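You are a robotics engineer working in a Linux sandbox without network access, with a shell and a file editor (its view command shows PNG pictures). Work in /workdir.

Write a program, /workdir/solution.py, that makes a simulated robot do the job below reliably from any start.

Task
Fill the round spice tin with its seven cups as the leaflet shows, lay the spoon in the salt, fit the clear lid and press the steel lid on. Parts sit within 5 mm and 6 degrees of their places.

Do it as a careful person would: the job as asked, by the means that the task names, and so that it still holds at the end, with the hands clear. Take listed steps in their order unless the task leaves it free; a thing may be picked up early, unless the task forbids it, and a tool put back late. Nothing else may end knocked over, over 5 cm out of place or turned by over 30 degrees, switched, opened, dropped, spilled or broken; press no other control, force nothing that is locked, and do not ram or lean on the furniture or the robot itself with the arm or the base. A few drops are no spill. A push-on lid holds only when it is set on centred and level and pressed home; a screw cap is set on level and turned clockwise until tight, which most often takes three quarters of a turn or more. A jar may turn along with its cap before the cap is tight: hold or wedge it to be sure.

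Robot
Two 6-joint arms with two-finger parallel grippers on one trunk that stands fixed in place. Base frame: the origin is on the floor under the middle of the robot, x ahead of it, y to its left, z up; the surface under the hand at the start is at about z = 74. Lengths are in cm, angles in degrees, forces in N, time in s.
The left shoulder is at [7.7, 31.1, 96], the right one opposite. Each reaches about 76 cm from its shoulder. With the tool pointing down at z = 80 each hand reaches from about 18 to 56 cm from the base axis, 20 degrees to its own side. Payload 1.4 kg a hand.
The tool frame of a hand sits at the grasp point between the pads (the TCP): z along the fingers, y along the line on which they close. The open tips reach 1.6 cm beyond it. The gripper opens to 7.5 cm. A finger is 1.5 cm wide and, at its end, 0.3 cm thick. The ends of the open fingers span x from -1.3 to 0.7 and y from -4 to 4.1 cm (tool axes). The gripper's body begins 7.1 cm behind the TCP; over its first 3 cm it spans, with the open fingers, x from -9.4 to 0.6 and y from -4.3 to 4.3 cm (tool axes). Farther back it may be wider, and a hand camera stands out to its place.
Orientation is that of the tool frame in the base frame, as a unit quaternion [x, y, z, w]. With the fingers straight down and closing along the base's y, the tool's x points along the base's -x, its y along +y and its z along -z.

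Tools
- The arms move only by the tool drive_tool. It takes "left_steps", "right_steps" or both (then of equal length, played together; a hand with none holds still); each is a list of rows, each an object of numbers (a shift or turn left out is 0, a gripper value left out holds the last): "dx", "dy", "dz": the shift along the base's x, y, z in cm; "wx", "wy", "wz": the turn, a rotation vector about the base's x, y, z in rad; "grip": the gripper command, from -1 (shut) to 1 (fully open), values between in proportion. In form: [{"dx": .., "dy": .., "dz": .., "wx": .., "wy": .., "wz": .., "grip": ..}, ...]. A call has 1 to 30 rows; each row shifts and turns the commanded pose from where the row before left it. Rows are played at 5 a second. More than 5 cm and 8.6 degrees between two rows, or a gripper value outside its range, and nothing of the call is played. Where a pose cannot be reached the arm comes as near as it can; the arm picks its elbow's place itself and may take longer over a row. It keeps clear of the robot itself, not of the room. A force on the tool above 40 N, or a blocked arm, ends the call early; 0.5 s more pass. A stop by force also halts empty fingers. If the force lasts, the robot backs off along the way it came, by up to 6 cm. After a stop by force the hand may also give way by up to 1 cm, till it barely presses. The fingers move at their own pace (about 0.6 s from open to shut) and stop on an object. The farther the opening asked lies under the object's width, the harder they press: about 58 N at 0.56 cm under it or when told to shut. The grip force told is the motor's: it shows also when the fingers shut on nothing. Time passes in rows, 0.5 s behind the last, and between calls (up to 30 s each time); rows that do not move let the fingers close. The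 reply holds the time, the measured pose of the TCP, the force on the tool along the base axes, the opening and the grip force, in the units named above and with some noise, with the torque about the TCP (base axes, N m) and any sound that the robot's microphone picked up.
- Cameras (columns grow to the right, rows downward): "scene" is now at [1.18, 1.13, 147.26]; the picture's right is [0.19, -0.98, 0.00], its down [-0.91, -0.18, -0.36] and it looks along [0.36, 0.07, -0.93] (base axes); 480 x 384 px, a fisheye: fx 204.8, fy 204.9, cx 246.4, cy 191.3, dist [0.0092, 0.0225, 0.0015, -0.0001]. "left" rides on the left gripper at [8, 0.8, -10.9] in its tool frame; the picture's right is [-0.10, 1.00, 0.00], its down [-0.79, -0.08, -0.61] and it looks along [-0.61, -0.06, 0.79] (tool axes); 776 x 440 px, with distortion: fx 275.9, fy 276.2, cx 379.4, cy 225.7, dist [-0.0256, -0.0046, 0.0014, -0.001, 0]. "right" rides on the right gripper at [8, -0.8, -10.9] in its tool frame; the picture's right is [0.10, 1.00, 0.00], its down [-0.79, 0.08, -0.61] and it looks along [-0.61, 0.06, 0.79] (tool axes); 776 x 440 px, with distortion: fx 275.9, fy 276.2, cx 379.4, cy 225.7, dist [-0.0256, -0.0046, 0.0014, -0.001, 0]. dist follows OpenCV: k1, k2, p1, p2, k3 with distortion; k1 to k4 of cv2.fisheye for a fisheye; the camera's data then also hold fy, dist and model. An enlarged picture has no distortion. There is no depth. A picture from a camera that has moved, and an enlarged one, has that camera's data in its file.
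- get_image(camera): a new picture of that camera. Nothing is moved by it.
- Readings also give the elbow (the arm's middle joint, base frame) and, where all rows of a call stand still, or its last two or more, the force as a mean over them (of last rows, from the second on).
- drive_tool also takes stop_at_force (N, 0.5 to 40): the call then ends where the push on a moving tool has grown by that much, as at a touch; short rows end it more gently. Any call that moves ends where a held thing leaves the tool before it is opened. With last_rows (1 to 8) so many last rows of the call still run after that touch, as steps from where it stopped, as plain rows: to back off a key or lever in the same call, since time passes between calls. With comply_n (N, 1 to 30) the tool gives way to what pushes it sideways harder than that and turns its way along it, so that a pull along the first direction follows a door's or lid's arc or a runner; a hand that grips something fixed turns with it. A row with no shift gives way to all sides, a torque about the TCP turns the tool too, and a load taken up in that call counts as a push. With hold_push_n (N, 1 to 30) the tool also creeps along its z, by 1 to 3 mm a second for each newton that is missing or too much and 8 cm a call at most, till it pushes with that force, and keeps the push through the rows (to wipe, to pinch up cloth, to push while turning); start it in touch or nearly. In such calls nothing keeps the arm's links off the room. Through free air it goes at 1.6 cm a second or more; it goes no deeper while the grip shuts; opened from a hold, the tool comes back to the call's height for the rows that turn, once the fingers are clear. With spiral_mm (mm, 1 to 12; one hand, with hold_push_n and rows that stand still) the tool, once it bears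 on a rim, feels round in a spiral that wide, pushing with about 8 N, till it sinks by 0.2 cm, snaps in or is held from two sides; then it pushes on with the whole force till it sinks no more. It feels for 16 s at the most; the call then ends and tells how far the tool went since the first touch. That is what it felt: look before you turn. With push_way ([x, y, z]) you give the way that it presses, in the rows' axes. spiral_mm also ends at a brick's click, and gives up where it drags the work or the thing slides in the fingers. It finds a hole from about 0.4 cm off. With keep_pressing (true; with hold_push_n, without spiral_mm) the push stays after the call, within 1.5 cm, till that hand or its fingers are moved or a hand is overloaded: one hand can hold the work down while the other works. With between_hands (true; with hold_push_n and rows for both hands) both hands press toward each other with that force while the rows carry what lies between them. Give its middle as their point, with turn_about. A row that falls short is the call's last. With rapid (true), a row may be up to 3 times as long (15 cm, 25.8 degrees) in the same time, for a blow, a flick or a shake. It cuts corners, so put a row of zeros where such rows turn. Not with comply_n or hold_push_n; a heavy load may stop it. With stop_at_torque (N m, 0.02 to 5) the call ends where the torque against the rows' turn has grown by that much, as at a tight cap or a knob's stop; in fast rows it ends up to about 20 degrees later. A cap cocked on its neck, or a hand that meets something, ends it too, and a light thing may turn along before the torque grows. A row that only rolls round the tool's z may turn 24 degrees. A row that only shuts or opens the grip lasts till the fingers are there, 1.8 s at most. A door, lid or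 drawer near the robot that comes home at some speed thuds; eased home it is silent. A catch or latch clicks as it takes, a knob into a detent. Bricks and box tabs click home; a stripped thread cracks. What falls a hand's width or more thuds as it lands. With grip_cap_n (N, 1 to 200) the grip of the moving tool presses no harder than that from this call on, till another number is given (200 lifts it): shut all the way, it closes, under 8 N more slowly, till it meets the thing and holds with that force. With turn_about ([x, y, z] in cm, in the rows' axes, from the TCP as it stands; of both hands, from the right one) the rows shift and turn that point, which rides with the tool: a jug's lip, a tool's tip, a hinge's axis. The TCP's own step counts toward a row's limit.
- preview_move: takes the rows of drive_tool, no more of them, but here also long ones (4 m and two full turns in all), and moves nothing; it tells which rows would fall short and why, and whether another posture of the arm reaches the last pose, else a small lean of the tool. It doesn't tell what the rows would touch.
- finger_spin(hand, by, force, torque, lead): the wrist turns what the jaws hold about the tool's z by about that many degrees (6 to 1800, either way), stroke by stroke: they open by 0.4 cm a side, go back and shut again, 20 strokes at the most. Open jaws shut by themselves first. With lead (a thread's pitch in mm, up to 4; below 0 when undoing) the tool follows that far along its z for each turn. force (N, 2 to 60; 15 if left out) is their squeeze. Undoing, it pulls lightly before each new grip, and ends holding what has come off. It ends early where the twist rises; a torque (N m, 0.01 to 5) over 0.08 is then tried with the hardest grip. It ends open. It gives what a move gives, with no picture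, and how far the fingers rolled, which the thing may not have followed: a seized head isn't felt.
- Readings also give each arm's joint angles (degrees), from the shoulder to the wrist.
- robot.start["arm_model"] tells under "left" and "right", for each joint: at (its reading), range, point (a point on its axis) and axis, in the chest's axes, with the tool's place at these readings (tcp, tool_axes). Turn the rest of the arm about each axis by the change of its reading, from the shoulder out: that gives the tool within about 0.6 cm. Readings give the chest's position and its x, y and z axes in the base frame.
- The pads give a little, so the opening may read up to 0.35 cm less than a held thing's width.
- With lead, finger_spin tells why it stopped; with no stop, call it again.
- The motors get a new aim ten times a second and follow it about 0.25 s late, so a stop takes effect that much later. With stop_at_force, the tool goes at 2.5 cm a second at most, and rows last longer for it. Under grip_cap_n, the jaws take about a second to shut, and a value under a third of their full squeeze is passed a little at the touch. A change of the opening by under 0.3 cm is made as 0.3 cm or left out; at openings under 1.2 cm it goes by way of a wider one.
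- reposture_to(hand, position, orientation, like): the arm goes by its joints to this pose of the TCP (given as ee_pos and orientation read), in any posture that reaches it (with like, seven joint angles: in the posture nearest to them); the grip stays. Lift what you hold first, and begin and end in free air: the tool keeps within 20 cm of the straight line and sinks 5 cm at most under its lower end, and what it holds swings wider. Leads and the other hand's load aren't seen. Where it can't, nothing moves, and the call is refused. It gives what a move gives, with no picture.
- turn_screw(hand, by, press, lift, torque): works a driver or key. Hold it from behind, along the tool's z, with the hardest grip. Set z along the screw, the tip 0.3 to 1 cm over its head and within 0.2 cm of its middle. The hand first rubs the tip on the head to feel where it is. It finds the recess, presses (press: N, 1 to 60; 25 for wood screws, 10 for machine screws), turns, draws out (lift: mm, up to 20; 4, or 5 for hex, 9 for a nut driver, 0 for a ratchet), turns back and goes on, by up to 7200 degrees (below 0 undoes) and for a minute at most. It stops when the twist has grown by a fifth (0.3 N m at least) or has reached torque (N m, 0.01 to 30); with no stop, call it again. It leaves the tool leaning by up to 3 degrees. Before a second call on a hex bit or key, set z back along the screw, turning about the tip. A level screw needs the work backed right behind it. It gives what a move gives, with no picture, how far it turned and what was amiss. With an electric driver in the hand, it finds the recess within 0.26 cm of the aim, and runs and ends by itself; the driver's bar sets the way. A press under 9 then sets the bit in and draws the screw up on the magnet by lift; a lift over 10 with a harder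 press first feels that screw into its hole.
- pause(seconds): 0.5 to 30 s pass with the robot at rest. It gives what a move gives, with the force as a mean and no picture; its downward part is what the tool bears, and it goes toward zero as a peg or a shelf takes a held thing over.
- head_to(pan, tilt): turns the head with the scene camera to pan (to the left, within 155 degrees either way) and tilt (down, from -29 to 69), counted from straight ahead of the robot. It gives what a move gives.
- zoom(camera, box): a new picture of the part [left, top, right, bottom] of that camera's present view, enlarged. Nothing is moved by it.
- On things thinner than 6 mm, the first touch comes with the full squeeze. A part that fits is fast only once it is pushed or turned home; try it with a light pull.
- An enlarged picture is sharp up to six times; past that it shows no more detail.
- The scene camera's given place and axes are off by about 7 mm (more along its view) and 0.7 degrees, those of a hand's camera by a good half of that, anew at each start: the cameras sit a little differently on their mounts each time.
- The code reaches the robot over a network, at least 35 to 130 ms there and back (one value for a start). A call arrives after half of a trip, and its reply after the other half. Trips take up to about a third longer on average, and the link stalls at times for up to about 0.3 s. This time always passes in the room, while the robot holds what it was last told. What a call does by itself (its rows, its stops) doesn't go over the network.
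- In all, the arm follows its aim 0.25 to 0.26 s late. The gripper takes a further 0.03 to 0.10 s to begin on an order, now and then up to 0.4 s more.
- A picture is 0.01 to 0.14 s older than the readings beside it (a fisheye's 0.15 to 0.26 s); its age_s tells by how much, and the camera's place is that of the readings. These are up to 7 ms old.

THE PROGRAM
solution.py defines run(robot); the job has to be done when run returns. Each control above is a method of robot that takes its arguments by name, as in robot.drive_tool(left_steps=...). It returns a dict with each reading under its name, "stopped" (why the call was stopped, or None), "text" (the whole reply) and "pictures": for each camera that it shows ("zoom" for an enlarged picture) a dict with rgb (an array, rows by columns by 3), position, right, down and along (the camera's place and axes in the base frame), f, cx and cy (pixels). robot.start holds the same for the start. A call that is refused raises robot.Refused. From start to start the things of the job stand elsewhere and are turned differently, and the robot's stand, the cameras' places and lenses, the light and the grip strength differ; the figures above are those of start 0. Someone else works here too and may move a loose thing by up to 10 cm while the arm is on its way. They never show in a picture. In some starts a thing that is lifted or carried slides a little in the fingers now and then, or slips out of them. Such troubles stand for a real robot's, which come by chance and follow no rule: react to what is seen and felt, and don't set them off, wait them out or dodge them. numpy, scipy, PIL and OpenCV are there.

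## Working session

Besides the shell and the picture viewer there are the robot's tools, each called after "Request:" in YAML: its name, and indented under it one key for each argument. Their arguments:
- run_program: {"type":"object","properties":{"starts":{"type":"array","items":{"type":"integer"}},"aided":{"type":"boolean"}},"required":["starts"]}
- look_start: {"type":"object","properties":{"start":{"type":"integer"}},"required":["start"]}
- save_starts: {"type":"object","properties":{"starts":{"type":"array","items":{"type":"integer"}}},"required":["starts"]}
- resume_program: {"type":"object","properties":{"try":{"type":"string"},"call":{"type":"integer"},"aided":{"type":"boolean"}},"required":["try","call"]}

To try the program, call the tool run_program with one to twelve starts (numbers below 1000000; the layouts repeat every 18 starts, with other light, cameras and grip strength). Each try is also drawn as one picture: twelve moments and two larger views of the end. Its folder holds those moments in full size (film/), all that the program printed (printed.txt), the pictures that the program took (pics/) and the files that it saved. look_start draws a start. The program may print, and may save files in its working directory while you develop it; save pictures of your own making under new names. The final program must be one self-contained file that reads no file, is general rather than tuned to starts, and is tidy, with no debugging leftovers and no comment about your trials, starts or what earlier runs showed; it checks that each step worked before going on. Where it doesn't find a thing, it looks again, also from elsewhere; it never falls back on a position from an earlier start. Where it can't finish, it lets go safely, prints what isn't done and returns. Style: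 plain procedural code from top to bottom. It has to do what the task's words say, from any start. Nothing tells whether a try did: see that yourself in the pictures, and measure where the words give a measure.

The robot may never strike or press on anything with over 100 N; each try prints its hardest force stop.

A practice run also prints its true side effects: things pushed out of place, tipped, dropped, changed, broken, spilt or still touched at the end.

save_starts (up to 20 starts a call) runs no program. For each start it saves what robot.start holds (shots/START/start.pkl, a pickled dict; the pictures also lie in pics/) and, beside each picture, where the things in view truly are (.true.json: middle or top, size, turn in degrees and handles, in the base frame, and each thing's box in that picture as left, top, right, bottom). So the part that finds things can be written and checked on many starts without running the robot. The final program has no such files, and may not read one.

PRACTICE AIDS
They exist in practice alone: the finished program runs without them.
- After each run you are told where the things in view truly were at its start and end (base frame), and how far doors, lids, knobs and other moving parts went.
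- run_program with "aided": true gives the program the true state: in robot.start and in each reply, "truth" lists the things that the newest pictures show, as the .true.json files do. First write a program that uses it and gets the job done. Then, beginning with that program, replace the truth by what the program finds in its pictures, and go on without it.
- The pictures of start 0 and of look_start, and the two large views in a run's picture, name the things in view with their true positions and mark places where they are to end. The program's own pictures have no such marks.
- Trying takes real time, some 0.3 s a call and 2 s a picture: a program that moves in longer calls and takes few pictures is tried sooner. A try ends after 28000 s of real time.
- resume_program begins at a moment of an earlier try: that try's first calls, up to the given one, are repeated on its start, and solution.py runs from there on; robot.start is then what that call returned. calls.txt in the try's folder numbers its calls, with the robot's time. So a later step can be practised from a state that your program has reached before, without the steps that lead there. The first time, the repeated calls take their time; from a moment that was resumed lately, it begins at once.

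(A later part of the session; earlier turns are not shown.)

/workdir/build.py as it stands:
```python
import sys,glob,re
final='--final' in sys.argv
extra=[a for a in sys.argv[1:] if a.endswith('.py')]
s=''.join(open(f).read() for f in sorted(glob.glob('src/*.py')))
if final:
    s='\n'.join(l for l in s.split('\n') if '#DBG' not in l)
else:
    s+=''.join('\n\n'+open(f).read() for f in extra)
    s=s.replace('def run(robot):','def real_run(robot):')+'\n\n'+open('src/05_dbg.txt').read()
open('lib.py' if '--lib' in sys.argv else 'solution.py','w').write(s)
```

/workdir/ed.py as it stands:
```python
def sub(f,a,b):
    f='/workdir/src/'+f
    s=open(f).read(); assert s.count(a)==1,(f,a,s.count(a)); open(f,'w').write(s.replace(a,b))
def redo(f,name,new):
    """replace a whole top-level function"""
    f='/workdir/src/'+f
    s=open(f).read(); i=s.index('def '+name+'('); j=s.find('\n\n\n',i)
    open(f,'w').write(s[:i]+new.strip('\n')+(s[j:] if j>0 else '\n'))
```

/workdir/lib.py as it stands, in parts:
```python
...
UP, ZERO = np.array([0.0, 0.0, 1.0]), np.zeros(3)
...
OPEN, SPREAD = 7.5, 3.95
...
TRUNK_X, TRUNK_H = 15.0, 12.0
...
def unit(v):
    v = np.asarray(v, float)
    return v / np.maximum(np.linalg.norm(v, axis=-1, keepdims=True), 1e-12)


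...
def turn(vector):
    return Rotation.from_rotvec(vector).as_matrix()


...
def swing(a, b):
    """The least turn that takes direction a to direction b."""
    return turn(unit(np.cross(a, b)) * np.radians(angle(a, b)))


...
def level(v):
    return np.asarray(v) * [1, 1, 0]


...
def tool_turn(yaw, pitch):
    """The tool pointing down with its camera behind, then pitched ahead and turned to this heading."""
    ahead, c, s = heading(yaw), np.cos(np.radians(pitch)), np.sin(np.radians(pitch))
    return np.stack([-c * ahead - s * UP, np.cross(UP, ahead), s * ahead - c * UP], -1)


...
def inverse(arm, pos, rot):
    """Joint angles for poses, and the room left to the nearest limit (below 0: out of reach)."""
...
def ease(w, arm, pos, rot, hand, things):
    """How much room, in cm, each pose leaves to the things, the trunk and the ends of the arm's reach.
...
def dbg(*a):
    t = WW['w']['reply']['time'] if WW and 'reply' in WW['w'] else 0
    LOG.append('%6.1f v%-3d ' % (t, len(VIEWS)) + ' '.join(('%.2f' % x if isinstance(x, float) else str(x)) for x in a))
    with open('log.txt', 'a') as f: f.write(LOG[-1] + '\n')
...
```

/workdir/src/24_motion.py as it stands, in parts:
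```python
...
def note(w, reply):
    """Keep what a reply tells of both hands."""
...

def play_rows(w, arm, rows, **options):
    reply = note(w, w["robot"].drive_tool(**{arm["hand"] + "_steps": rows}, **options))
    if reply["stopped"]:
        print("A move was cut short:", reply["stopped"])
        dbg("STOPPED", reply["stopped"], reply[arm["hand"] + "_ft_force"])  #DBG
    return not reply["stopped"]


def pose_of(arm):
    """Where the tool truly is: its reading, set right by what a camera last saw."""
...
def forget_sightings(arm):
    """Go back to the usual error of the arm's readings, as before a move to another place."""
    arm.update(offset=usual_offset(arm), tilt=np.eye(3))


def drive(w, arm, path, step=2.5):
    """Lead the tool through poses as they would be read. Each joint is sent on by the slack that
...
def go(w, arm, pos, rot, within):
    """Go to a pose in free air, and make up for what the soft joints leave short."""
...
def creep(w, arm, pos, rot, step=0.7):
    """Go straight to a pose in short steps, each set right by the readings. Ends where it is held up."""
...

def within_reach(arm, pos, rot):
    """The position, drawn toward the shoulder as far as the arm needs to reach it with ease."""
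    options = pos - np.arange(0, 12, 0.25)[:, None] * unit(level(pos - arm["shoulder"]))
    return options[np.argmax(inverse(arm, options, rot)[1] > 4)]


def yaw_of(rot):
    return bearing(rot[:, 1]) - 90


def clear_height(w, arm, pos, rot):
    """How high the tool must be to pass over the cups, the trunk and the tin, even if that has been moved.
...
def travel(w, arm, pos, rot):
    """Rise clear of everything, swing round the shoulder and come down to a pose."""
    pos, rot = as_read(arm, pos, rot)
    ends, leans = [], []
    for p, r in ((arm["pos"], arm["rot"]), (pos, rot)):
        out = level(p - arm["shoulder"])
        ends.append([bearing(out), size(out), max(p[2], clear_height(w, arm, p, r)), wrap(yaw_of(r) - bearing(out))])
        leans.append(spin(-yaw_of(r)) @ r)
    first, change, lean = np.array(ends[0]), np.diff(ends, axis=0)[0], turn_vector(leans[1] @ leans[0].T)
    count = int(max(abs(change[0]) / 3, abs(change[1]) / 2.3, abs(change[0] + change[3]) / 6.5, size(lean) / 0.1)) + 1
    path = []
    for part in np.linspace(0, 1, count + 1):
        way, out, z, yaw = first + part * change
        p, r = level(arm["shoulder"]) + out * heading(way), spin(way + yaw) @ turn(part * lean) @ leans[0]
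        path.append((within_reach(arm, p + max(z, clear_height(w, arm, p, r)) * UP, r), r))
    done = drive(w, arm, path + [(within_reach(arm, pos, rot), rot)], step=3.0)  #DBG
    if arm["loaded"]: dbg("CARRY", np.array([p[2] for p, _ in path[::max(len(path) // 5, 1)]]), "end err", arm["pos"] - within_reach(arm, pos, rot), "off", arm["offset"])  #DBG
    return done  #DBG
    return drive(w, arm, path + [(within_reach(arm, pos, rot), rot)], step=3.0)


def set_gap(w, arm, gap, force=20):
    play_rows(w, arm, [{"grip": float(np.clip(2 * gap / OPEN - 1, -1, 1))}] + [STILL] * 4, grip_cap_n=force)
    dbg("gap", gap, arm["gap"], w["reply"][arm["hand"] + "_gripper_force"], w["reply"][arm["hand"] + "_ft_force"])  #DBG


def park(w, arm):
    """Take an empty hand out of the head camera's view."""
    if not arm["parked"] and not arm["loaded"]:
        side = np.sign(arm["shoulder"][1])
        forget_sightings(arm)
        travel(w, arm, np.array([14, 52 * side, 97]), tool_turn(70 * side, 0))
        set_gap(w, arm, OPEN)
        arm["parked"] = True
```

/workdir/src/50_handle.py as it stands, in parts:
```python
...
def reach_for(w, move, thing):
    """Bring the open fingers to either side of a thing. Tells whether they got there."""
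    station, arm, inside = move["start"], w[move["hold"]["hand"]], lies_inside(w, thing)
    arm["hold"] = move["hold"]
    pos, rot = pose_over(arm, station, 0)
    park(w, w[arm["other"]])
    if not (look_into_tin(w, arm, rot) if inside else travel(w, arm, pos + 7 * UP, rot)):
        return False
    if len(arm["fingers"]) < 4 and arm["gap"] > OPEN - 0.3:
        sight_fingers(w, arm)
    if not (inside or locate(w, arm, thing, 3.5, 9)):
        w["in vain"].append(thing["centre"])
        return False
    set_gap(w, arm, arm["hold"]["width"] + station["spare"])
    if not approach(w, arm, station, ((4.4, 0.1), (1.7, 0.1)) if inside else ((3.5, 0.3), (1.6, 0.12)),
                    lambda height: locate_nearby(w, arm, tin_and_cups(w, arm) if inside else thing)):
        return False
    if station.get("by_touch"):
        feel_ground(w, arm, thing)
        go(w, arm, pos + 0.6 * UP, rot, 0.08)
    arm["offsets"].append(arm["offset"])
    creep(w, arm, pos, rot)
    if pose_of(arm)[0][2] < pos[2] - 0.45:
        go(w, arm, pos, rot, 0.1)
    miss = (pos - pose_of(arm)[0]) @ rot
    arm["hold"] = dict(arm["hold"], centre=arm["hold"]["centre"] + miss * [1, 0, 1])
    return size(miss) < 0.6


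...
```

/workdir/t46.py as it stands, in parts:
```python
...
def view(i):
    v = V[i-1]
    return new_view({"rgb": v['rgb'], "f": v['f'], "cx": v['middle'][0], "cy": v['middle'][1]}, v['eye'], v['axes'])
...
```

Request:
resume_program:
  try: "061_start90084"
  call: 609

```text
start 90084: the program ran to its end; ended at 759 s after 18 calls; force stops 0; side effects: none; picture: runs/063_start90084/film.png
truly, at the start (base frame, cm): round spice tin middle [37.9, -24.8, 77.4], turned -89.0 degrees; salt cup middle [35.0, -2.5, 76.8], turned -90.0 degrees; turmeric cup middle [27.9, 5.0, 76.8], turned 104.0 degrees; chilli cup middle [44.0, 15.5, 76.8], turned -90.0 degrees; fennel cup middle [44.0, -2.5, 76.8], turned -90.0 degrees; mustard cup middle [27.4, 16.0, 76.8], turned -94.0 degrees; coriander cup middle [35.9, 22.4, 76.4], turned -13.0 degrees; cumin cup middle [48.7, 7.0, 76.8], turned -34.0 degrees; little spice spoon middle [21.7, -8.1, 74.5], turned 162.0 degrees; clear inner lid middle [36.4, -68.9, 75.5], turned -113.0 degrees; spice tin lid middle [42.0, -46.5, 76.1], turned 90.0 degrees; grey drying mat middle [37.2, -55.0, 74.2], turned -90.0 degrees; spice tin leaflet middle [69.3, -25.3, 87.3], turned -83.0 degrees; square beech board middle [35.0, 6.5, 74.4], turned -90.0 degrees
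truly, at the end (base frame, cm): round spice tin middle [37.9, -24.8, 77.4], turned -89.0 degrees; salt cup middle [38.1, -24.7, 76.3], turned -125.0 degrees; turmeric cup middle [43.7, -24.9, 76.3], turned 19.0 degrees; chilli cup middle [40.9, -19.8, 76.3], turned -94.0 degrees; fennel cup middle [35.2, -20.0, 76.3], turned 120.0 degrees; mustard cup middle [32.3, -24.8, 76.3], turned -54.0 degrees; coriander cup middle [35.2, -29.8, 76.3], turned -41.0 degrees; cumin cup middle [40.9, -29.9, 76.3], turned -148.0 degrees; little spice spoon middle [21.1, -9.1, 74.4], turned 158.0 degrees; clear inner lid middle [36.4, -68.9, 75.5], turned -113.0 degrees; spice tin lid middle [42.0, -46.5, 76.1], turned 90.0 degrees; square beech board middle [35.1, 6.5, 74.4], turned -90.0 degrees
0.4 cm and 0.0 degrees; no clear posture reaches the last pose from here)
[-3, 0, 3] right hand would fall short: row 2, 3, 4 (row 2: the arm would meet the robot's body; short by 1.1 cm and 0.0 degrees; no clear posture reaches the last pose from here; it does with the tool turned by [-4.0, -12.0, 9.0] degrees about the base axes)
[-3, 0, 6] right hand would fall short: row 1, 2, 3, 4 (row 1: joint 4 at its end (1 is at the shoulder); short by 0.5 cm and 0.0 degrees; no clear posture reaches the last pose from here; it does with the tool turned by [12.0, 5.0, -7.0] degrees about the base axes)
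[-3, 0, 10] right hand would fall short: row 1, 2, 3, 4 (row 1: joint 4 at its end (1 is at the shoulder); short by 1.7 cm and 0.0 degrees; no clear posture reaches the last pose from here; it does with the tool turned by [25.0, 9.0, -14.0] degrees about the base axes)
[-3, -10, 3] right hand would fall short: row 1, 2, 3, 4 (row 1: the arm would meet the robot's body; short by 0.6 cm and 0.0 degrees; another posture of the arm reaches the last pose)
[-3, -20, 3] right hand would fall short: row 1, 2, 3, 4 (row 1: the arm would meet the robot's body; short by 0.4 cm and 0.0 degrees; another posture of the arm reaches the last pose)
[-6, -20, 3] right hand would fall short: row 1, 2, 3, 4 (row 1: the arm would meet the robot's body; short by 3.3 cm and 0.0 degrees; another posture of the arm reaches the last pose)
[-9, -20, 3] right hand would fall short: row 1, 2, 3, 4 (row 1: the arm would meet the robot's body; short by 4.1 cm and 0.0 degrees; no clear posture reaches the last pose from here)
['stopped', 'text', 'time', 'left_ee_pos', 'left_orientation', 'left_ft_force', 'left_torque', 'left_finger_gap', 'left_gripper_force', 'left_joint angles', 'left_elbow', 'right_ee_pos', 'right_orientation', 'right_ft_force', 'right_torque', 'right_finger_gap', 'right_gripper_force', 'right_joint angles', 'right_elbow', 'right hand out of reach, approached as far as the arm can', "right joints allow a turn about the tool's z of", 'chest position', 'chest axes', 'head pan, tilt', 'pictures']
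6.1, 92.0, -10.6]
right_elbow: [16.39, -11.6, 114.19]
right hand out of reach, approached as far as the arm can: row 1 (row 1: the arm would meet the robot's body; short by 1.1 cm and 0.0 degrees)
right joints allow a turn about the tool's z of: [130.0, -110.0]
chest position: [-0.01, 0.01, 95.99]
chest axes: [[1.0, 0.0, 0.0], [0.0, 1.0, 0.0], [0.0, 0.0, 1.0]]
head pan, tilt: [-3.0, 56.0]
```

```bash
cd /workdir && cat runs/063_start90084/printed.txt
```

```text
[-1.06, -1.59, 1.17] right hand would fall short: row 3, 4 (row 3: the arm would meet the robot's body; short by 0.3 cm and 0.0 degrees; no clear posture reaches the last pose from here; it does with the tool turned by [12.0, 5.0, -7.0] degrees about the base axes)
[0, 0, 3.5] right hand would fall short: row 2, 3, 4 (row 2: joint 4 at its end (1 is at the shoulder); short by 1.0 cm and 0.0 degrees; no clear posture reaches the last pose from here; it does with the tool turned by [12.0, 5.0, -7.0] degrees about the base axes)
[0, 0, 8] right hand would fall short: row 1, 2, 3, 4 (row 1: joint 4 at its end (1 is at the shoulder); short by 1.2 cm and 0.0 degrees; no clear posture reaches the last pose from here; it does with the tool turned by [14.0, -5.0, -1.0] degrees about the base axes)
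[0, -3, 0] every row is in reach
[-1, 0, 0] every row is in reach
[-2, 0, 0] right hand would fall short: row 2, 3, 4 (row 2: the arm would meet the robot's body; short by 0.4 cm and 0.0 degrees; no clear posture reaches the last pose from here)
[-3, 0, 3] right hand would fall short: row 2, 3, 4 (row 2: the arm would meet the robot's body; short by 1.1 cm and 0.0 degrees; no clear posture reaches the last pose from here; it does with the tool turned by [-4.0, -12.0, 9.0] degrees about the base axes)
[-3, 0, 6] right hand would fall short: row 1, 2, 3, 4 (row 1: joint 4 at its end (1 is at the shoulder); short by 0.5 cm and 0.0 degrees; no clear posture reaches the last pose from here; it does with the tool turned by [12.0, 5.0, -7.0] degrees about the base axes)
[-3, 0, 10] right hand would fall short: row 1, 2, 3, 4 (row 1: joint 4 at its end (1 is at the shoulder); short by 1.7 cm and 0.0 degrees; no clear posture reaches the last pose from here; it does with the tool turned by [25.0, 9.0, -14.0] degrees about the base axes)
[-3, -10, 3] right hand would fall short: row 1, 2, 3, 4 (row 1: the arm would meet the robot's body; short by 0.6 cm and 0.0 degrees; another posture of the arm reaches the last pose)
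[-3, -20, 3] right hand would fall short: row 1, 2, 3, 4 (row 1: the arm would meet the robot's body; short by 0.4 cm and 0.0 degrees; another posture of the arm reaches the last pose)
[-6, -20, 3] right hand would fall short: row 1, 2, 3, 4 (row 1: the arm would meet the robot's body; short by 3.3 cm and 0.0 degrees; another posture of the arm reaches the last pose)
[-9, -20, 3] right hand would fall short: row 1, 2, 3, 4 (row 1: the arm would meet the robot's body; short by 4.1 cm and 0.0 degrees; no clear posture reaches the last pose from here)
['stopped', 'text', 'time', 'left_ee_pos', 'left_orientation', 'left_ft_force', 'left_torque', 'left_finger_gap', 'left_gripper_force', 'left_joint angles', 'left_elbow', 'right_ee_pos', 'right_orientation', 'right_ft_force', 'right_torque', 'right_finger_gap', 'right_gripper_force', 'right_joint angles', 'right_elbow', 'right hand out of reach, approached as far as the arm can', "right joints allow a turn about the tool's z of", 'chest position', 'chest axes', 'head pan, tilt', 'pictures']
6.1, 92.0, -10.6]
right_elbow: [16.39, -11.6, 114.19]
right hand out of reach, approached as far as the arm can: row 1 (row 1: the arm would meet the robot's body; short by 1.1 cm and 0.0 degrees)
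right joints allow a turn about the tool's z of: [130.0, -110.0]
chest position: [-0.01, 0.01, 95.99]
chest axes: [[1.0, 0.0, 0.0], [0.0, 1.0, 0.0], [0.0, 0.0, 1.0]]
head pan, tilt: [-3.0, 56.0]
```

```bash
cd /workdir && python3 - <<'E'
import re,glob
rows=[]
for f in sorted(glob.glob('runs/0[4-6]*/log.txt')):
    L=open(f).read().split('\n')
    cur=None
    for i,l in enumerate(L):
        if '====' in l: cur=l
        if cur and 'spoon' in cur and re.search(r' gap 0 ',l):
            prev=[x for x in L[max(i-4,0):i] if 'creep' in x or ' go ' in x]
            felt=any('FELT' in x for x in L[max(i-14,0):i])
            m=re.search(r'(left|right) pitch (\S+) yaw (\S+) w (\S+)',cur)
            g=l.split('gap 0 ')[1].split()[0]
            e=re.search(r'\[([^\]]*)\]',prev[-1]).group(1) if prev else ''
            rows.append((f[5:20],m.groups(),felt,e,g))
import numpy as np
z=[float(r[3].split()[2]) for r in rows if r[2] and r[3]]
print(len(z),np.percentile(z,[0,5,25,50,75,95,100]))
for r in rows:
    w=float(r[1][3])
    if abs(float(r[4])+0.1-w)>0.4 or (r[3] and abs(float(r[3].split()[2]))>0.3): print(r)
E
```

```text
69 [-0.58  -0.304 -0.12  -0.01   0.05   0.152  0.25 ]
('046_start90038/', ('left', '45', '0', '0.8'), True, '-0.15  0.11 -0.4 ', '0.70')
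('052_start90042/', ('right', '-5', '-180', '0.8'), True, '-0.05 -0.02 -0.01', '0.00')
('055_start90042/', ('right', '-30', '90', '4.4'), True, '-0.06  0.06 -0.58', '4.37')
('056_start90042/', ('right', '-35', '90', '4.4'), True, '-0.04  0.08 -0.34', '4.37')
('061_start90084/', ('right', '-35', '-90', '4.4'), True, ' 0.07 -0.07 -0.45', '0.00')
```

```bash
cd /workdir && cp -r src old/src_v16 && cat ed.py && python3 - <<'E'
from ed import *
redo('24_motion.py','play_rows','''def play_rows(w, arm, rows, **options):
    """Tells whether the rows ran through, stopped neither by force nor by the robot's own parts being in the way."""
    reply = note(w, w["robot"].drive_tool(**{arm["hand"] + "_steps": rows}, **options))
    stopped = reply["stopped"] or "would meet" in reply["text"] and "the arm would meet the robot itself"
    if stopped:
        print("A move was cut short:", stopped)
        dbg("STOPPED", stopped, reply[arm["hand"] + "_ft_force"], arm["pos"], reply["text"].partition("out of reach")[2][:130])  #DBG
    return not stopped
''')
redo('24_motion.py','within_reach','''def within_reach(arm, pos, rot):
    """The pose, drawn toward the shoulder as far as the arm needs to reach it with ease.
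    Where that would take it close to the trunk, it is pitched ahead instead."""
    out, steps = unit(level(pos - arm["shoulder"])), np.arange(0, 12, 0.25)[:, None]
    drawn = np.minimum(steps, max(pos[0] - TRUNK_X - 6, 0) / max(out[0], 0.1))
    places, rots = pos - drawn * out, turn(0.05 * (steps - drawn) * np.cross(out, UP)) @ rot
    first = np.argmax(inverse(arm, places, rots)[1] > 4)
    return places[first], rots[first]
''')
sub('24_motion.py','''        path.append((within_reach(arm, p + max(z, clear_height(w, arm, p, r)) * UP, r), r))
    done = drive(w, arm, path + [(within_reach(arm, pos, rot), rot)], step=3.0)  #DBG
    if arm["loaded"]: dbg("CARRY", np.array([p[2] for p, _ in path[::max(len(path) // 5, 1)]]), "end err", arm["pos"] - within_reach(arm, pos, rot), "off", arm["offset"])  #DBG
    return done  #DBG
    return drive(w, arm, path + [(within_reach(arm, pos, rot), rot)], step=3.0)
''','''        path.append(within_reach(arm, p + max(z, clear_height(w, arm, p, r)) * UP, r))
    return drive(w, arm, path + [within_reach(arm, pos, rot)], step=3.0)
''')
redo('24_motion.py','park','''def park(w, arm):
    """Take an empty hand out of the head camera's view. Where it is held up, it first goes up and off the trunk."""
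    side = np.sign(arm["shoulder"][1])
    for _ in range(3):
        if arm["parked"] or arm["loaded"]:
            break
        forget_sightings(arm)
        if travel(w, arm, np.array([14, 52 * side, 97]), tool_turn(70 * side, 0)):
            set_gap(w, arm, OPEN)
            arm["parked"] = True
        else:
            drive(w, arm, [(arm["pos"] + [2, 0, 3], swing(arm["rot"][:, 2], -UP) @ arm["rot"])])
''')
sub('50_handle.py','''        go(w, arm, pos + 0.6 * UP, rot, 0.08)
''','''        go(w, arm, pos + 0.6 * UP, rot, 0.08)
        creep(w, arm, pos + 0.15 * UP, rot)
''')
E
grep -n "within_reach\|park(" src/*.py; python3 build.py
```

```text
def sub(f,a,b):
    f='/workdir/src/'+f
    s=open(f).read(); assert s.count(a)==1,(f,a,s.count(a)); open(f,'w').write(s.replace(a,b))
def redo(f,name,new):
    """replace a whole top-level function"""
    f='/workdir/src/'+f
    s=open(f).read(); i=s.index('def '+name+'('); j=s.find('\n\n\n',i)
    open(f,'w').write(s[:i]+new.strip('\n')+(s[j:] if j>0 else '\n'))
src/24_motion.py:117:def within_reach(arm, pos, rot):
src/24_motion.py:157:        path.append(within_reach(arm, p + max(z, clear_height(w, arm, p, r)) * UP, r))
src/24_motion.py:158:    return drive(w, arm, path + [within_reach(arm, pos, rot)], step=3.0)
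src/24_motion.py:166:def park(w, arm):
src/25_survey.py:231:        park(w, w[hand])
src/50_handle.py:85:    park(w, w[arm["other"]])
src/70_spoon.py:58:        park(w, w[arm["other"]])
src/80_lids.py:83:        park(w, w[hand])
src/90_run.py:38:        park(w, arm)
```

Request:
resume_program:
  try: "061_start90084"
  call: 609

```text
start 90084: the program ran to its end; ended at 1196 s after 291 calls; force stops 0; side effects: none; picture: runs/064_start90084/film.png
truly, at the start (base frame, cm): round spice tin middle [37.9, -24.8, 77.4], turned -89.0 degrees; salt cup middle [35.0, -2.5, 76.8], turned -90.0 degrees; turmeric cup middle [27.9, 5.0, 76.8], turned 104.0 degrees; chilli cup middle [44.0, 15.5, 76.8], turned -90.0 degrees; fennel cup middle [44.0, -2.5, 76.8], turned -90.0 degrees; mustard cup middle [27.4, 16.0, 76.8], turned -94.0 degrees; coriander cup middle [35.9, 22.4, 76.4], turned -13.0 degrees; cumin cup middle [48.7, 7.0, 76.8], turned -34.0 degrees; little spice spoon middle [21.7, -8.1, 74.5], turned 162.0 degrees; clear inner lid middle [36.4, -68.9, 75.5], turned -113.0 degrees; spice tin lid middle [42.0, -46.5, 76.1], turned 90.0 degrees; grey drying mat middle [37.2, -55.0, 74.2], turned -90.0 degrees; spice tin leaflet middle [69.3, -25.3, 87.3], turned -83.0 degrees; square beech board middle [35.0, 6.5, 74.4], turned -90.0 degrees
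truly, at the end (base frame, cm): round spice tin middle [37.9, -24.8, 77.4], turned -89.0 degrees; spice tin lid middle [37.9, -24.8, 81.4], turned 125.0 degrees; grey drying mat middle [37.2, -55.0, 74.2], turned -90.0 degrees
Done.
```

```bash
cd /workdir && grep -v "creep\|standing\|reach\|  fix" runs/064_start90084/log.txt | cut -c1-190 | head -70
```

```text
 760.1 v0   gap 7.50 7.43 0.00 [-0.9, -1.2, -1.3]
 772.4 v0   gap 7.50 7.49 0.10 [0.5, -0.6, 0.6]
 772.4 v1   cups [0.14 0.14 0.14 0.29 0.12 0.13 0.1 ] [3 6 1 4 2 5 0] [0.63 0.81 0.94 0.96 1.   1.   0.83] [ 0.01 -0.01  0.03]
 772.4 v1   SURVEY [ 38.34 -24.    80.8 ] 0.87 sal [0.16 0.16] 0.58 fen [ 0.1  -0.09] 0.96 chi [0.17 0.07] 0.92 tur [ 0.09 -0.08] 0.94 cum [ 0.06 -0.08] 1.00 cor [0.07 0.02] 0.96 mus [0.1  0
 772.4 v2   cups [0.13 0.15 0.16 0.28 0.11 0.12 0.09] [3 6 1 4 2 5 0] [0.62 0.8  0.94 0.96 1.   1.   0.83] [ 0.02 -0.01  0.03]
 772.4 v2   flat? 0.25 [-0.49  0.21 -0.02] -105.15
 772.4 v2   in salt? 0.3617926 [1.99 0.57 1.71] -110.54 26.98
 772.4 v2   SURVEY [ 38.32 -23.98  80.8 ] 0.88 sal [0.16 0.16] 0.59 fen [ 0.12 -0.1 ] 0.96 chi [0.17 0.06] 0.93 tur [ 0.1  -0.09] 0.96 cum [ 0.06 -0.08] 1.00 cor [0.06 0.02] 0.93 mus [ 0.1  
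 772.4 v2   study left 40.00 35.00
 813.5 v3   fingers left [-0.15 -0.08  0.75] [0.46]
 813.5 v4   spoon [21.46 -8.29 74.4 ] yaw 161.48 pitch/roll [0. 0.]
 813.5 v4   ==== little spice spoon right pitch -20 yaw -210 w 2.1 [0. 0. 1.] room 0.34 [22.55 -8.65 74.85] 161 -> [ 22.5  -15.58  74.9 ] -105 STOP
 848.7 v4   gap 7.50 7.43 0.10 [1.1, 0.9, -0.7]
 859.0 v5   fingers right [-0.48 -0.02  0.15] [0.6]
 863.0 v6   gap 3.90 3.88 0.10 [-0.2, -1.0, 0.8]
 863.0 v6   go 0 [-0.4  -0.25  0.  ] 0.47
 866.2 v7   stage 3.50 0.20 est [22.71 -8.7  78.39]
 866.2 v7   go 0 [-0.19  0.06  0.  ] 0.20
 868.6 v8   stage 1.60 0.16 est [22.52 -8.81 76.28]
 872.5 v8   FELT 0.06 [-0.14  0.1   1.  ] [-0.5, -2.4, 7.3]
 876.3 v8   go 1 [-0.05  0.    0.1 ] 0.07
 881.2 v8   gap 0 1.98 11.10 [1.3, -0.2, 3.6]
 887.5 v9      held [ 0.11  0.02 -0.21] [ 2.32 -0.32 -0.64] cover 0.87 1.98
 896.8 v9   ground [-0.11  0.09 -0.6 ] time: 896.8|left_ee_pos: [13.88, 52.17, 97.14]|left_orientation: [-0.577, 0.817, 0.005, 0.004]|left_ft_force: [-0.4, -0.3, 0.2]|left_mean force: [0.41,
 898.6 v9   gap 3.70 3.67 0.00 [-0.3, -0.7, 4.3]
 919.7 v9   gap 7.50 7.49 0.10 [0.7, -0.6, 0.4]
 919.7 v10  cups [0.12 0.16 0.15 0.29 0.12 0.1  0.1 ] [3 6 1 5 2 4 0] [0.61 0.81 0.94 0.96 1.   0.99 0.83] [ 0.   -0.01  0.02]
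 919.7 v10  flat? 0.27 [-0.7   0.12 -0.02] -101.94
 919.7 v10  in salt? 0.2688978 [-1.79 -2.78  1.62] 86.03 28.14
 919.7 v10  SURVEY [ 38.33 -23.98  80.8 ] 0.90 sal [0.16 0.14] 0.58 fen [ 0.11 -0.11] 0.96 chi [0.17 0.05] 0.93 tur [ 0.09 -0.08] 0.95 cum [ 0.06 -0.09] 1.00 cor [0.07 0.01] 0.95 mus [ 0.11 
 919.7 v10  study left 0.00 40.00
 944.8 v11  fingers left [-0.14 -0.08  0.74] [0.52]
 944.8 v12  spoon [ 22.97 -16.48  74.4 ] yaw -100.15 pitch/roll [0. 0.]
 944.8 v12  ==== little spice spoon right pitch -5 yaw -180 w 0.8 [-2.19  0.    0.91] room 0.44 [ 23.17 -15.35  74.85] -100 -> [ 38.49 -22.68  77.35] -90 TIN
 960.5 v12  gap 7.50 7.43 0.00 [1.3, 0.6, 0.4]
 969.8 v13  fingers right [-0.49 -0.03  0.16] [0.55]
 974.9 v14  gap 2.60 2.58 0.00 [0.5, -0.3, -1.1]
 976.0 v14  go 1 [-0.1  -0.17 -0.19] 0.22
 980.6 v15  stage 3.50 0.21 est [ 23.08 -15.56  78.32]
 980.6 v15  go 0 [0.08 0.2  0.  ] 0.21
 983.0 v16  stage 1.60 0.12 est [ 23.23 -15.44  76.32]
 987.0 v16  FELT 0.31 [-0.04 -0.55  1.  ] [1.2, -0.8, 2.5]
 990.8 v16  go 1 [0.05 0.06 0.02] 0.08
 995.3 v16  gap 0 0.76 11.00 [0.9, 0.4, -0.8]
1001.4 v17     held [-0.   -0.01  0.05] [-0.   -1.63  0.  ] cover 0.84 0.76
1005.1 v19     held [-0.01  0.    0.01] [-0.    0.11 -0.  ] cover 0.84 0.76
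1005.1 v19  room now 0.37 short 0.15 -90.00
1006.6 v19  go 1 [-0.04  0.06 -0.11] 0.09
1011.2 v21     held [ 0.02 -0.   -0.02] [-0.   -0.27 -0.  ] cover 0.83 0.76
1011.2 v21  stage 4.80 0.15 est [ 38.44 -22.48  82.05]
1011.2 v21  go 0 [0.04 0.14 0.  ] 0.14
1014.0 v22  stage 2.40 0.20 est [ 38.33 -22.28  79.47]
1016.3 v22  go 2 [0.04 0.02 0.02] 0.04
1016.3 v23  stage 2.40 0.03 est [ 38.48 -22.34  79.71]
1021.5 v24  stage 0.15 0.12 est [ 38.47 -22.57  77.55]
1023.8 v24  go 2 [-0.01  0.02 -0.01] 0.02
1023.8 v25  stage 0.15 0.08 est [ 38.54 -22.75  77.56]
1023.8 v25  down [ 0.05 -0.06  0.06] est [ 38.54 -22.75  77.56]
1025.7 v25  gap 1.50 1.46 0.00 [-1.2, -0.5, 0.5]
1042.5 v25  gap 7.50 7.50 0.00 [-0.2, 1.5, -0.7]
1042.5 v26  cups [0.19 0.16 0.14 0.26 0.11 0.11 0.14] [5 6 0 3 2 4 1] [0.68 0.77 0.94 0.96 1.   1.   0.82] [-0.    0.    0.02]
1042.5 v26  flat? 0.71 [ 0.07 -0.03  0.  ] -90.32
1042.5 v26  SURVEY [ 38.34 -24.    80.8 ] 0.87 sal [0.16 0.22] 0.65 fen [ 0.11 -0.1 ] 0.93 chi [0.17 0.07] 0.92 tur [ 0.1  -0.08] 0.95 cum [ 0.07 -0.07] 1.00 cor [0.07 0.03] 0.95 mus [0.11 0
1042.5 v27  ==== clear inner lid right pitch 0 yaw 0 w 2.0 [0.  0.  2.2] room 0.60 [ 36.89 -67.96  74.57] 45 -> [ 38.35 -23.99  78.7 ] 10 TIN
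1053.8 v28  fingers right [-0.49 -0.03  0.16] [0.53]
1057.2 v29  gap 5.00 5.00 0.00 [-1.4, -0.3, -1.0]
1058.2 v29  go 1 [-0.05  0.03  0.03] 0.06
1060.5 v30  stage 3.50 0.28 est [ 36.97 -67.68  78.05]
1061.7 v30  go 1 [0.12 0.03 0.2 ] 0.15
1063.8 v31  stage 1.60 0.17 est [ 37.04 -68.06  76.22]
```

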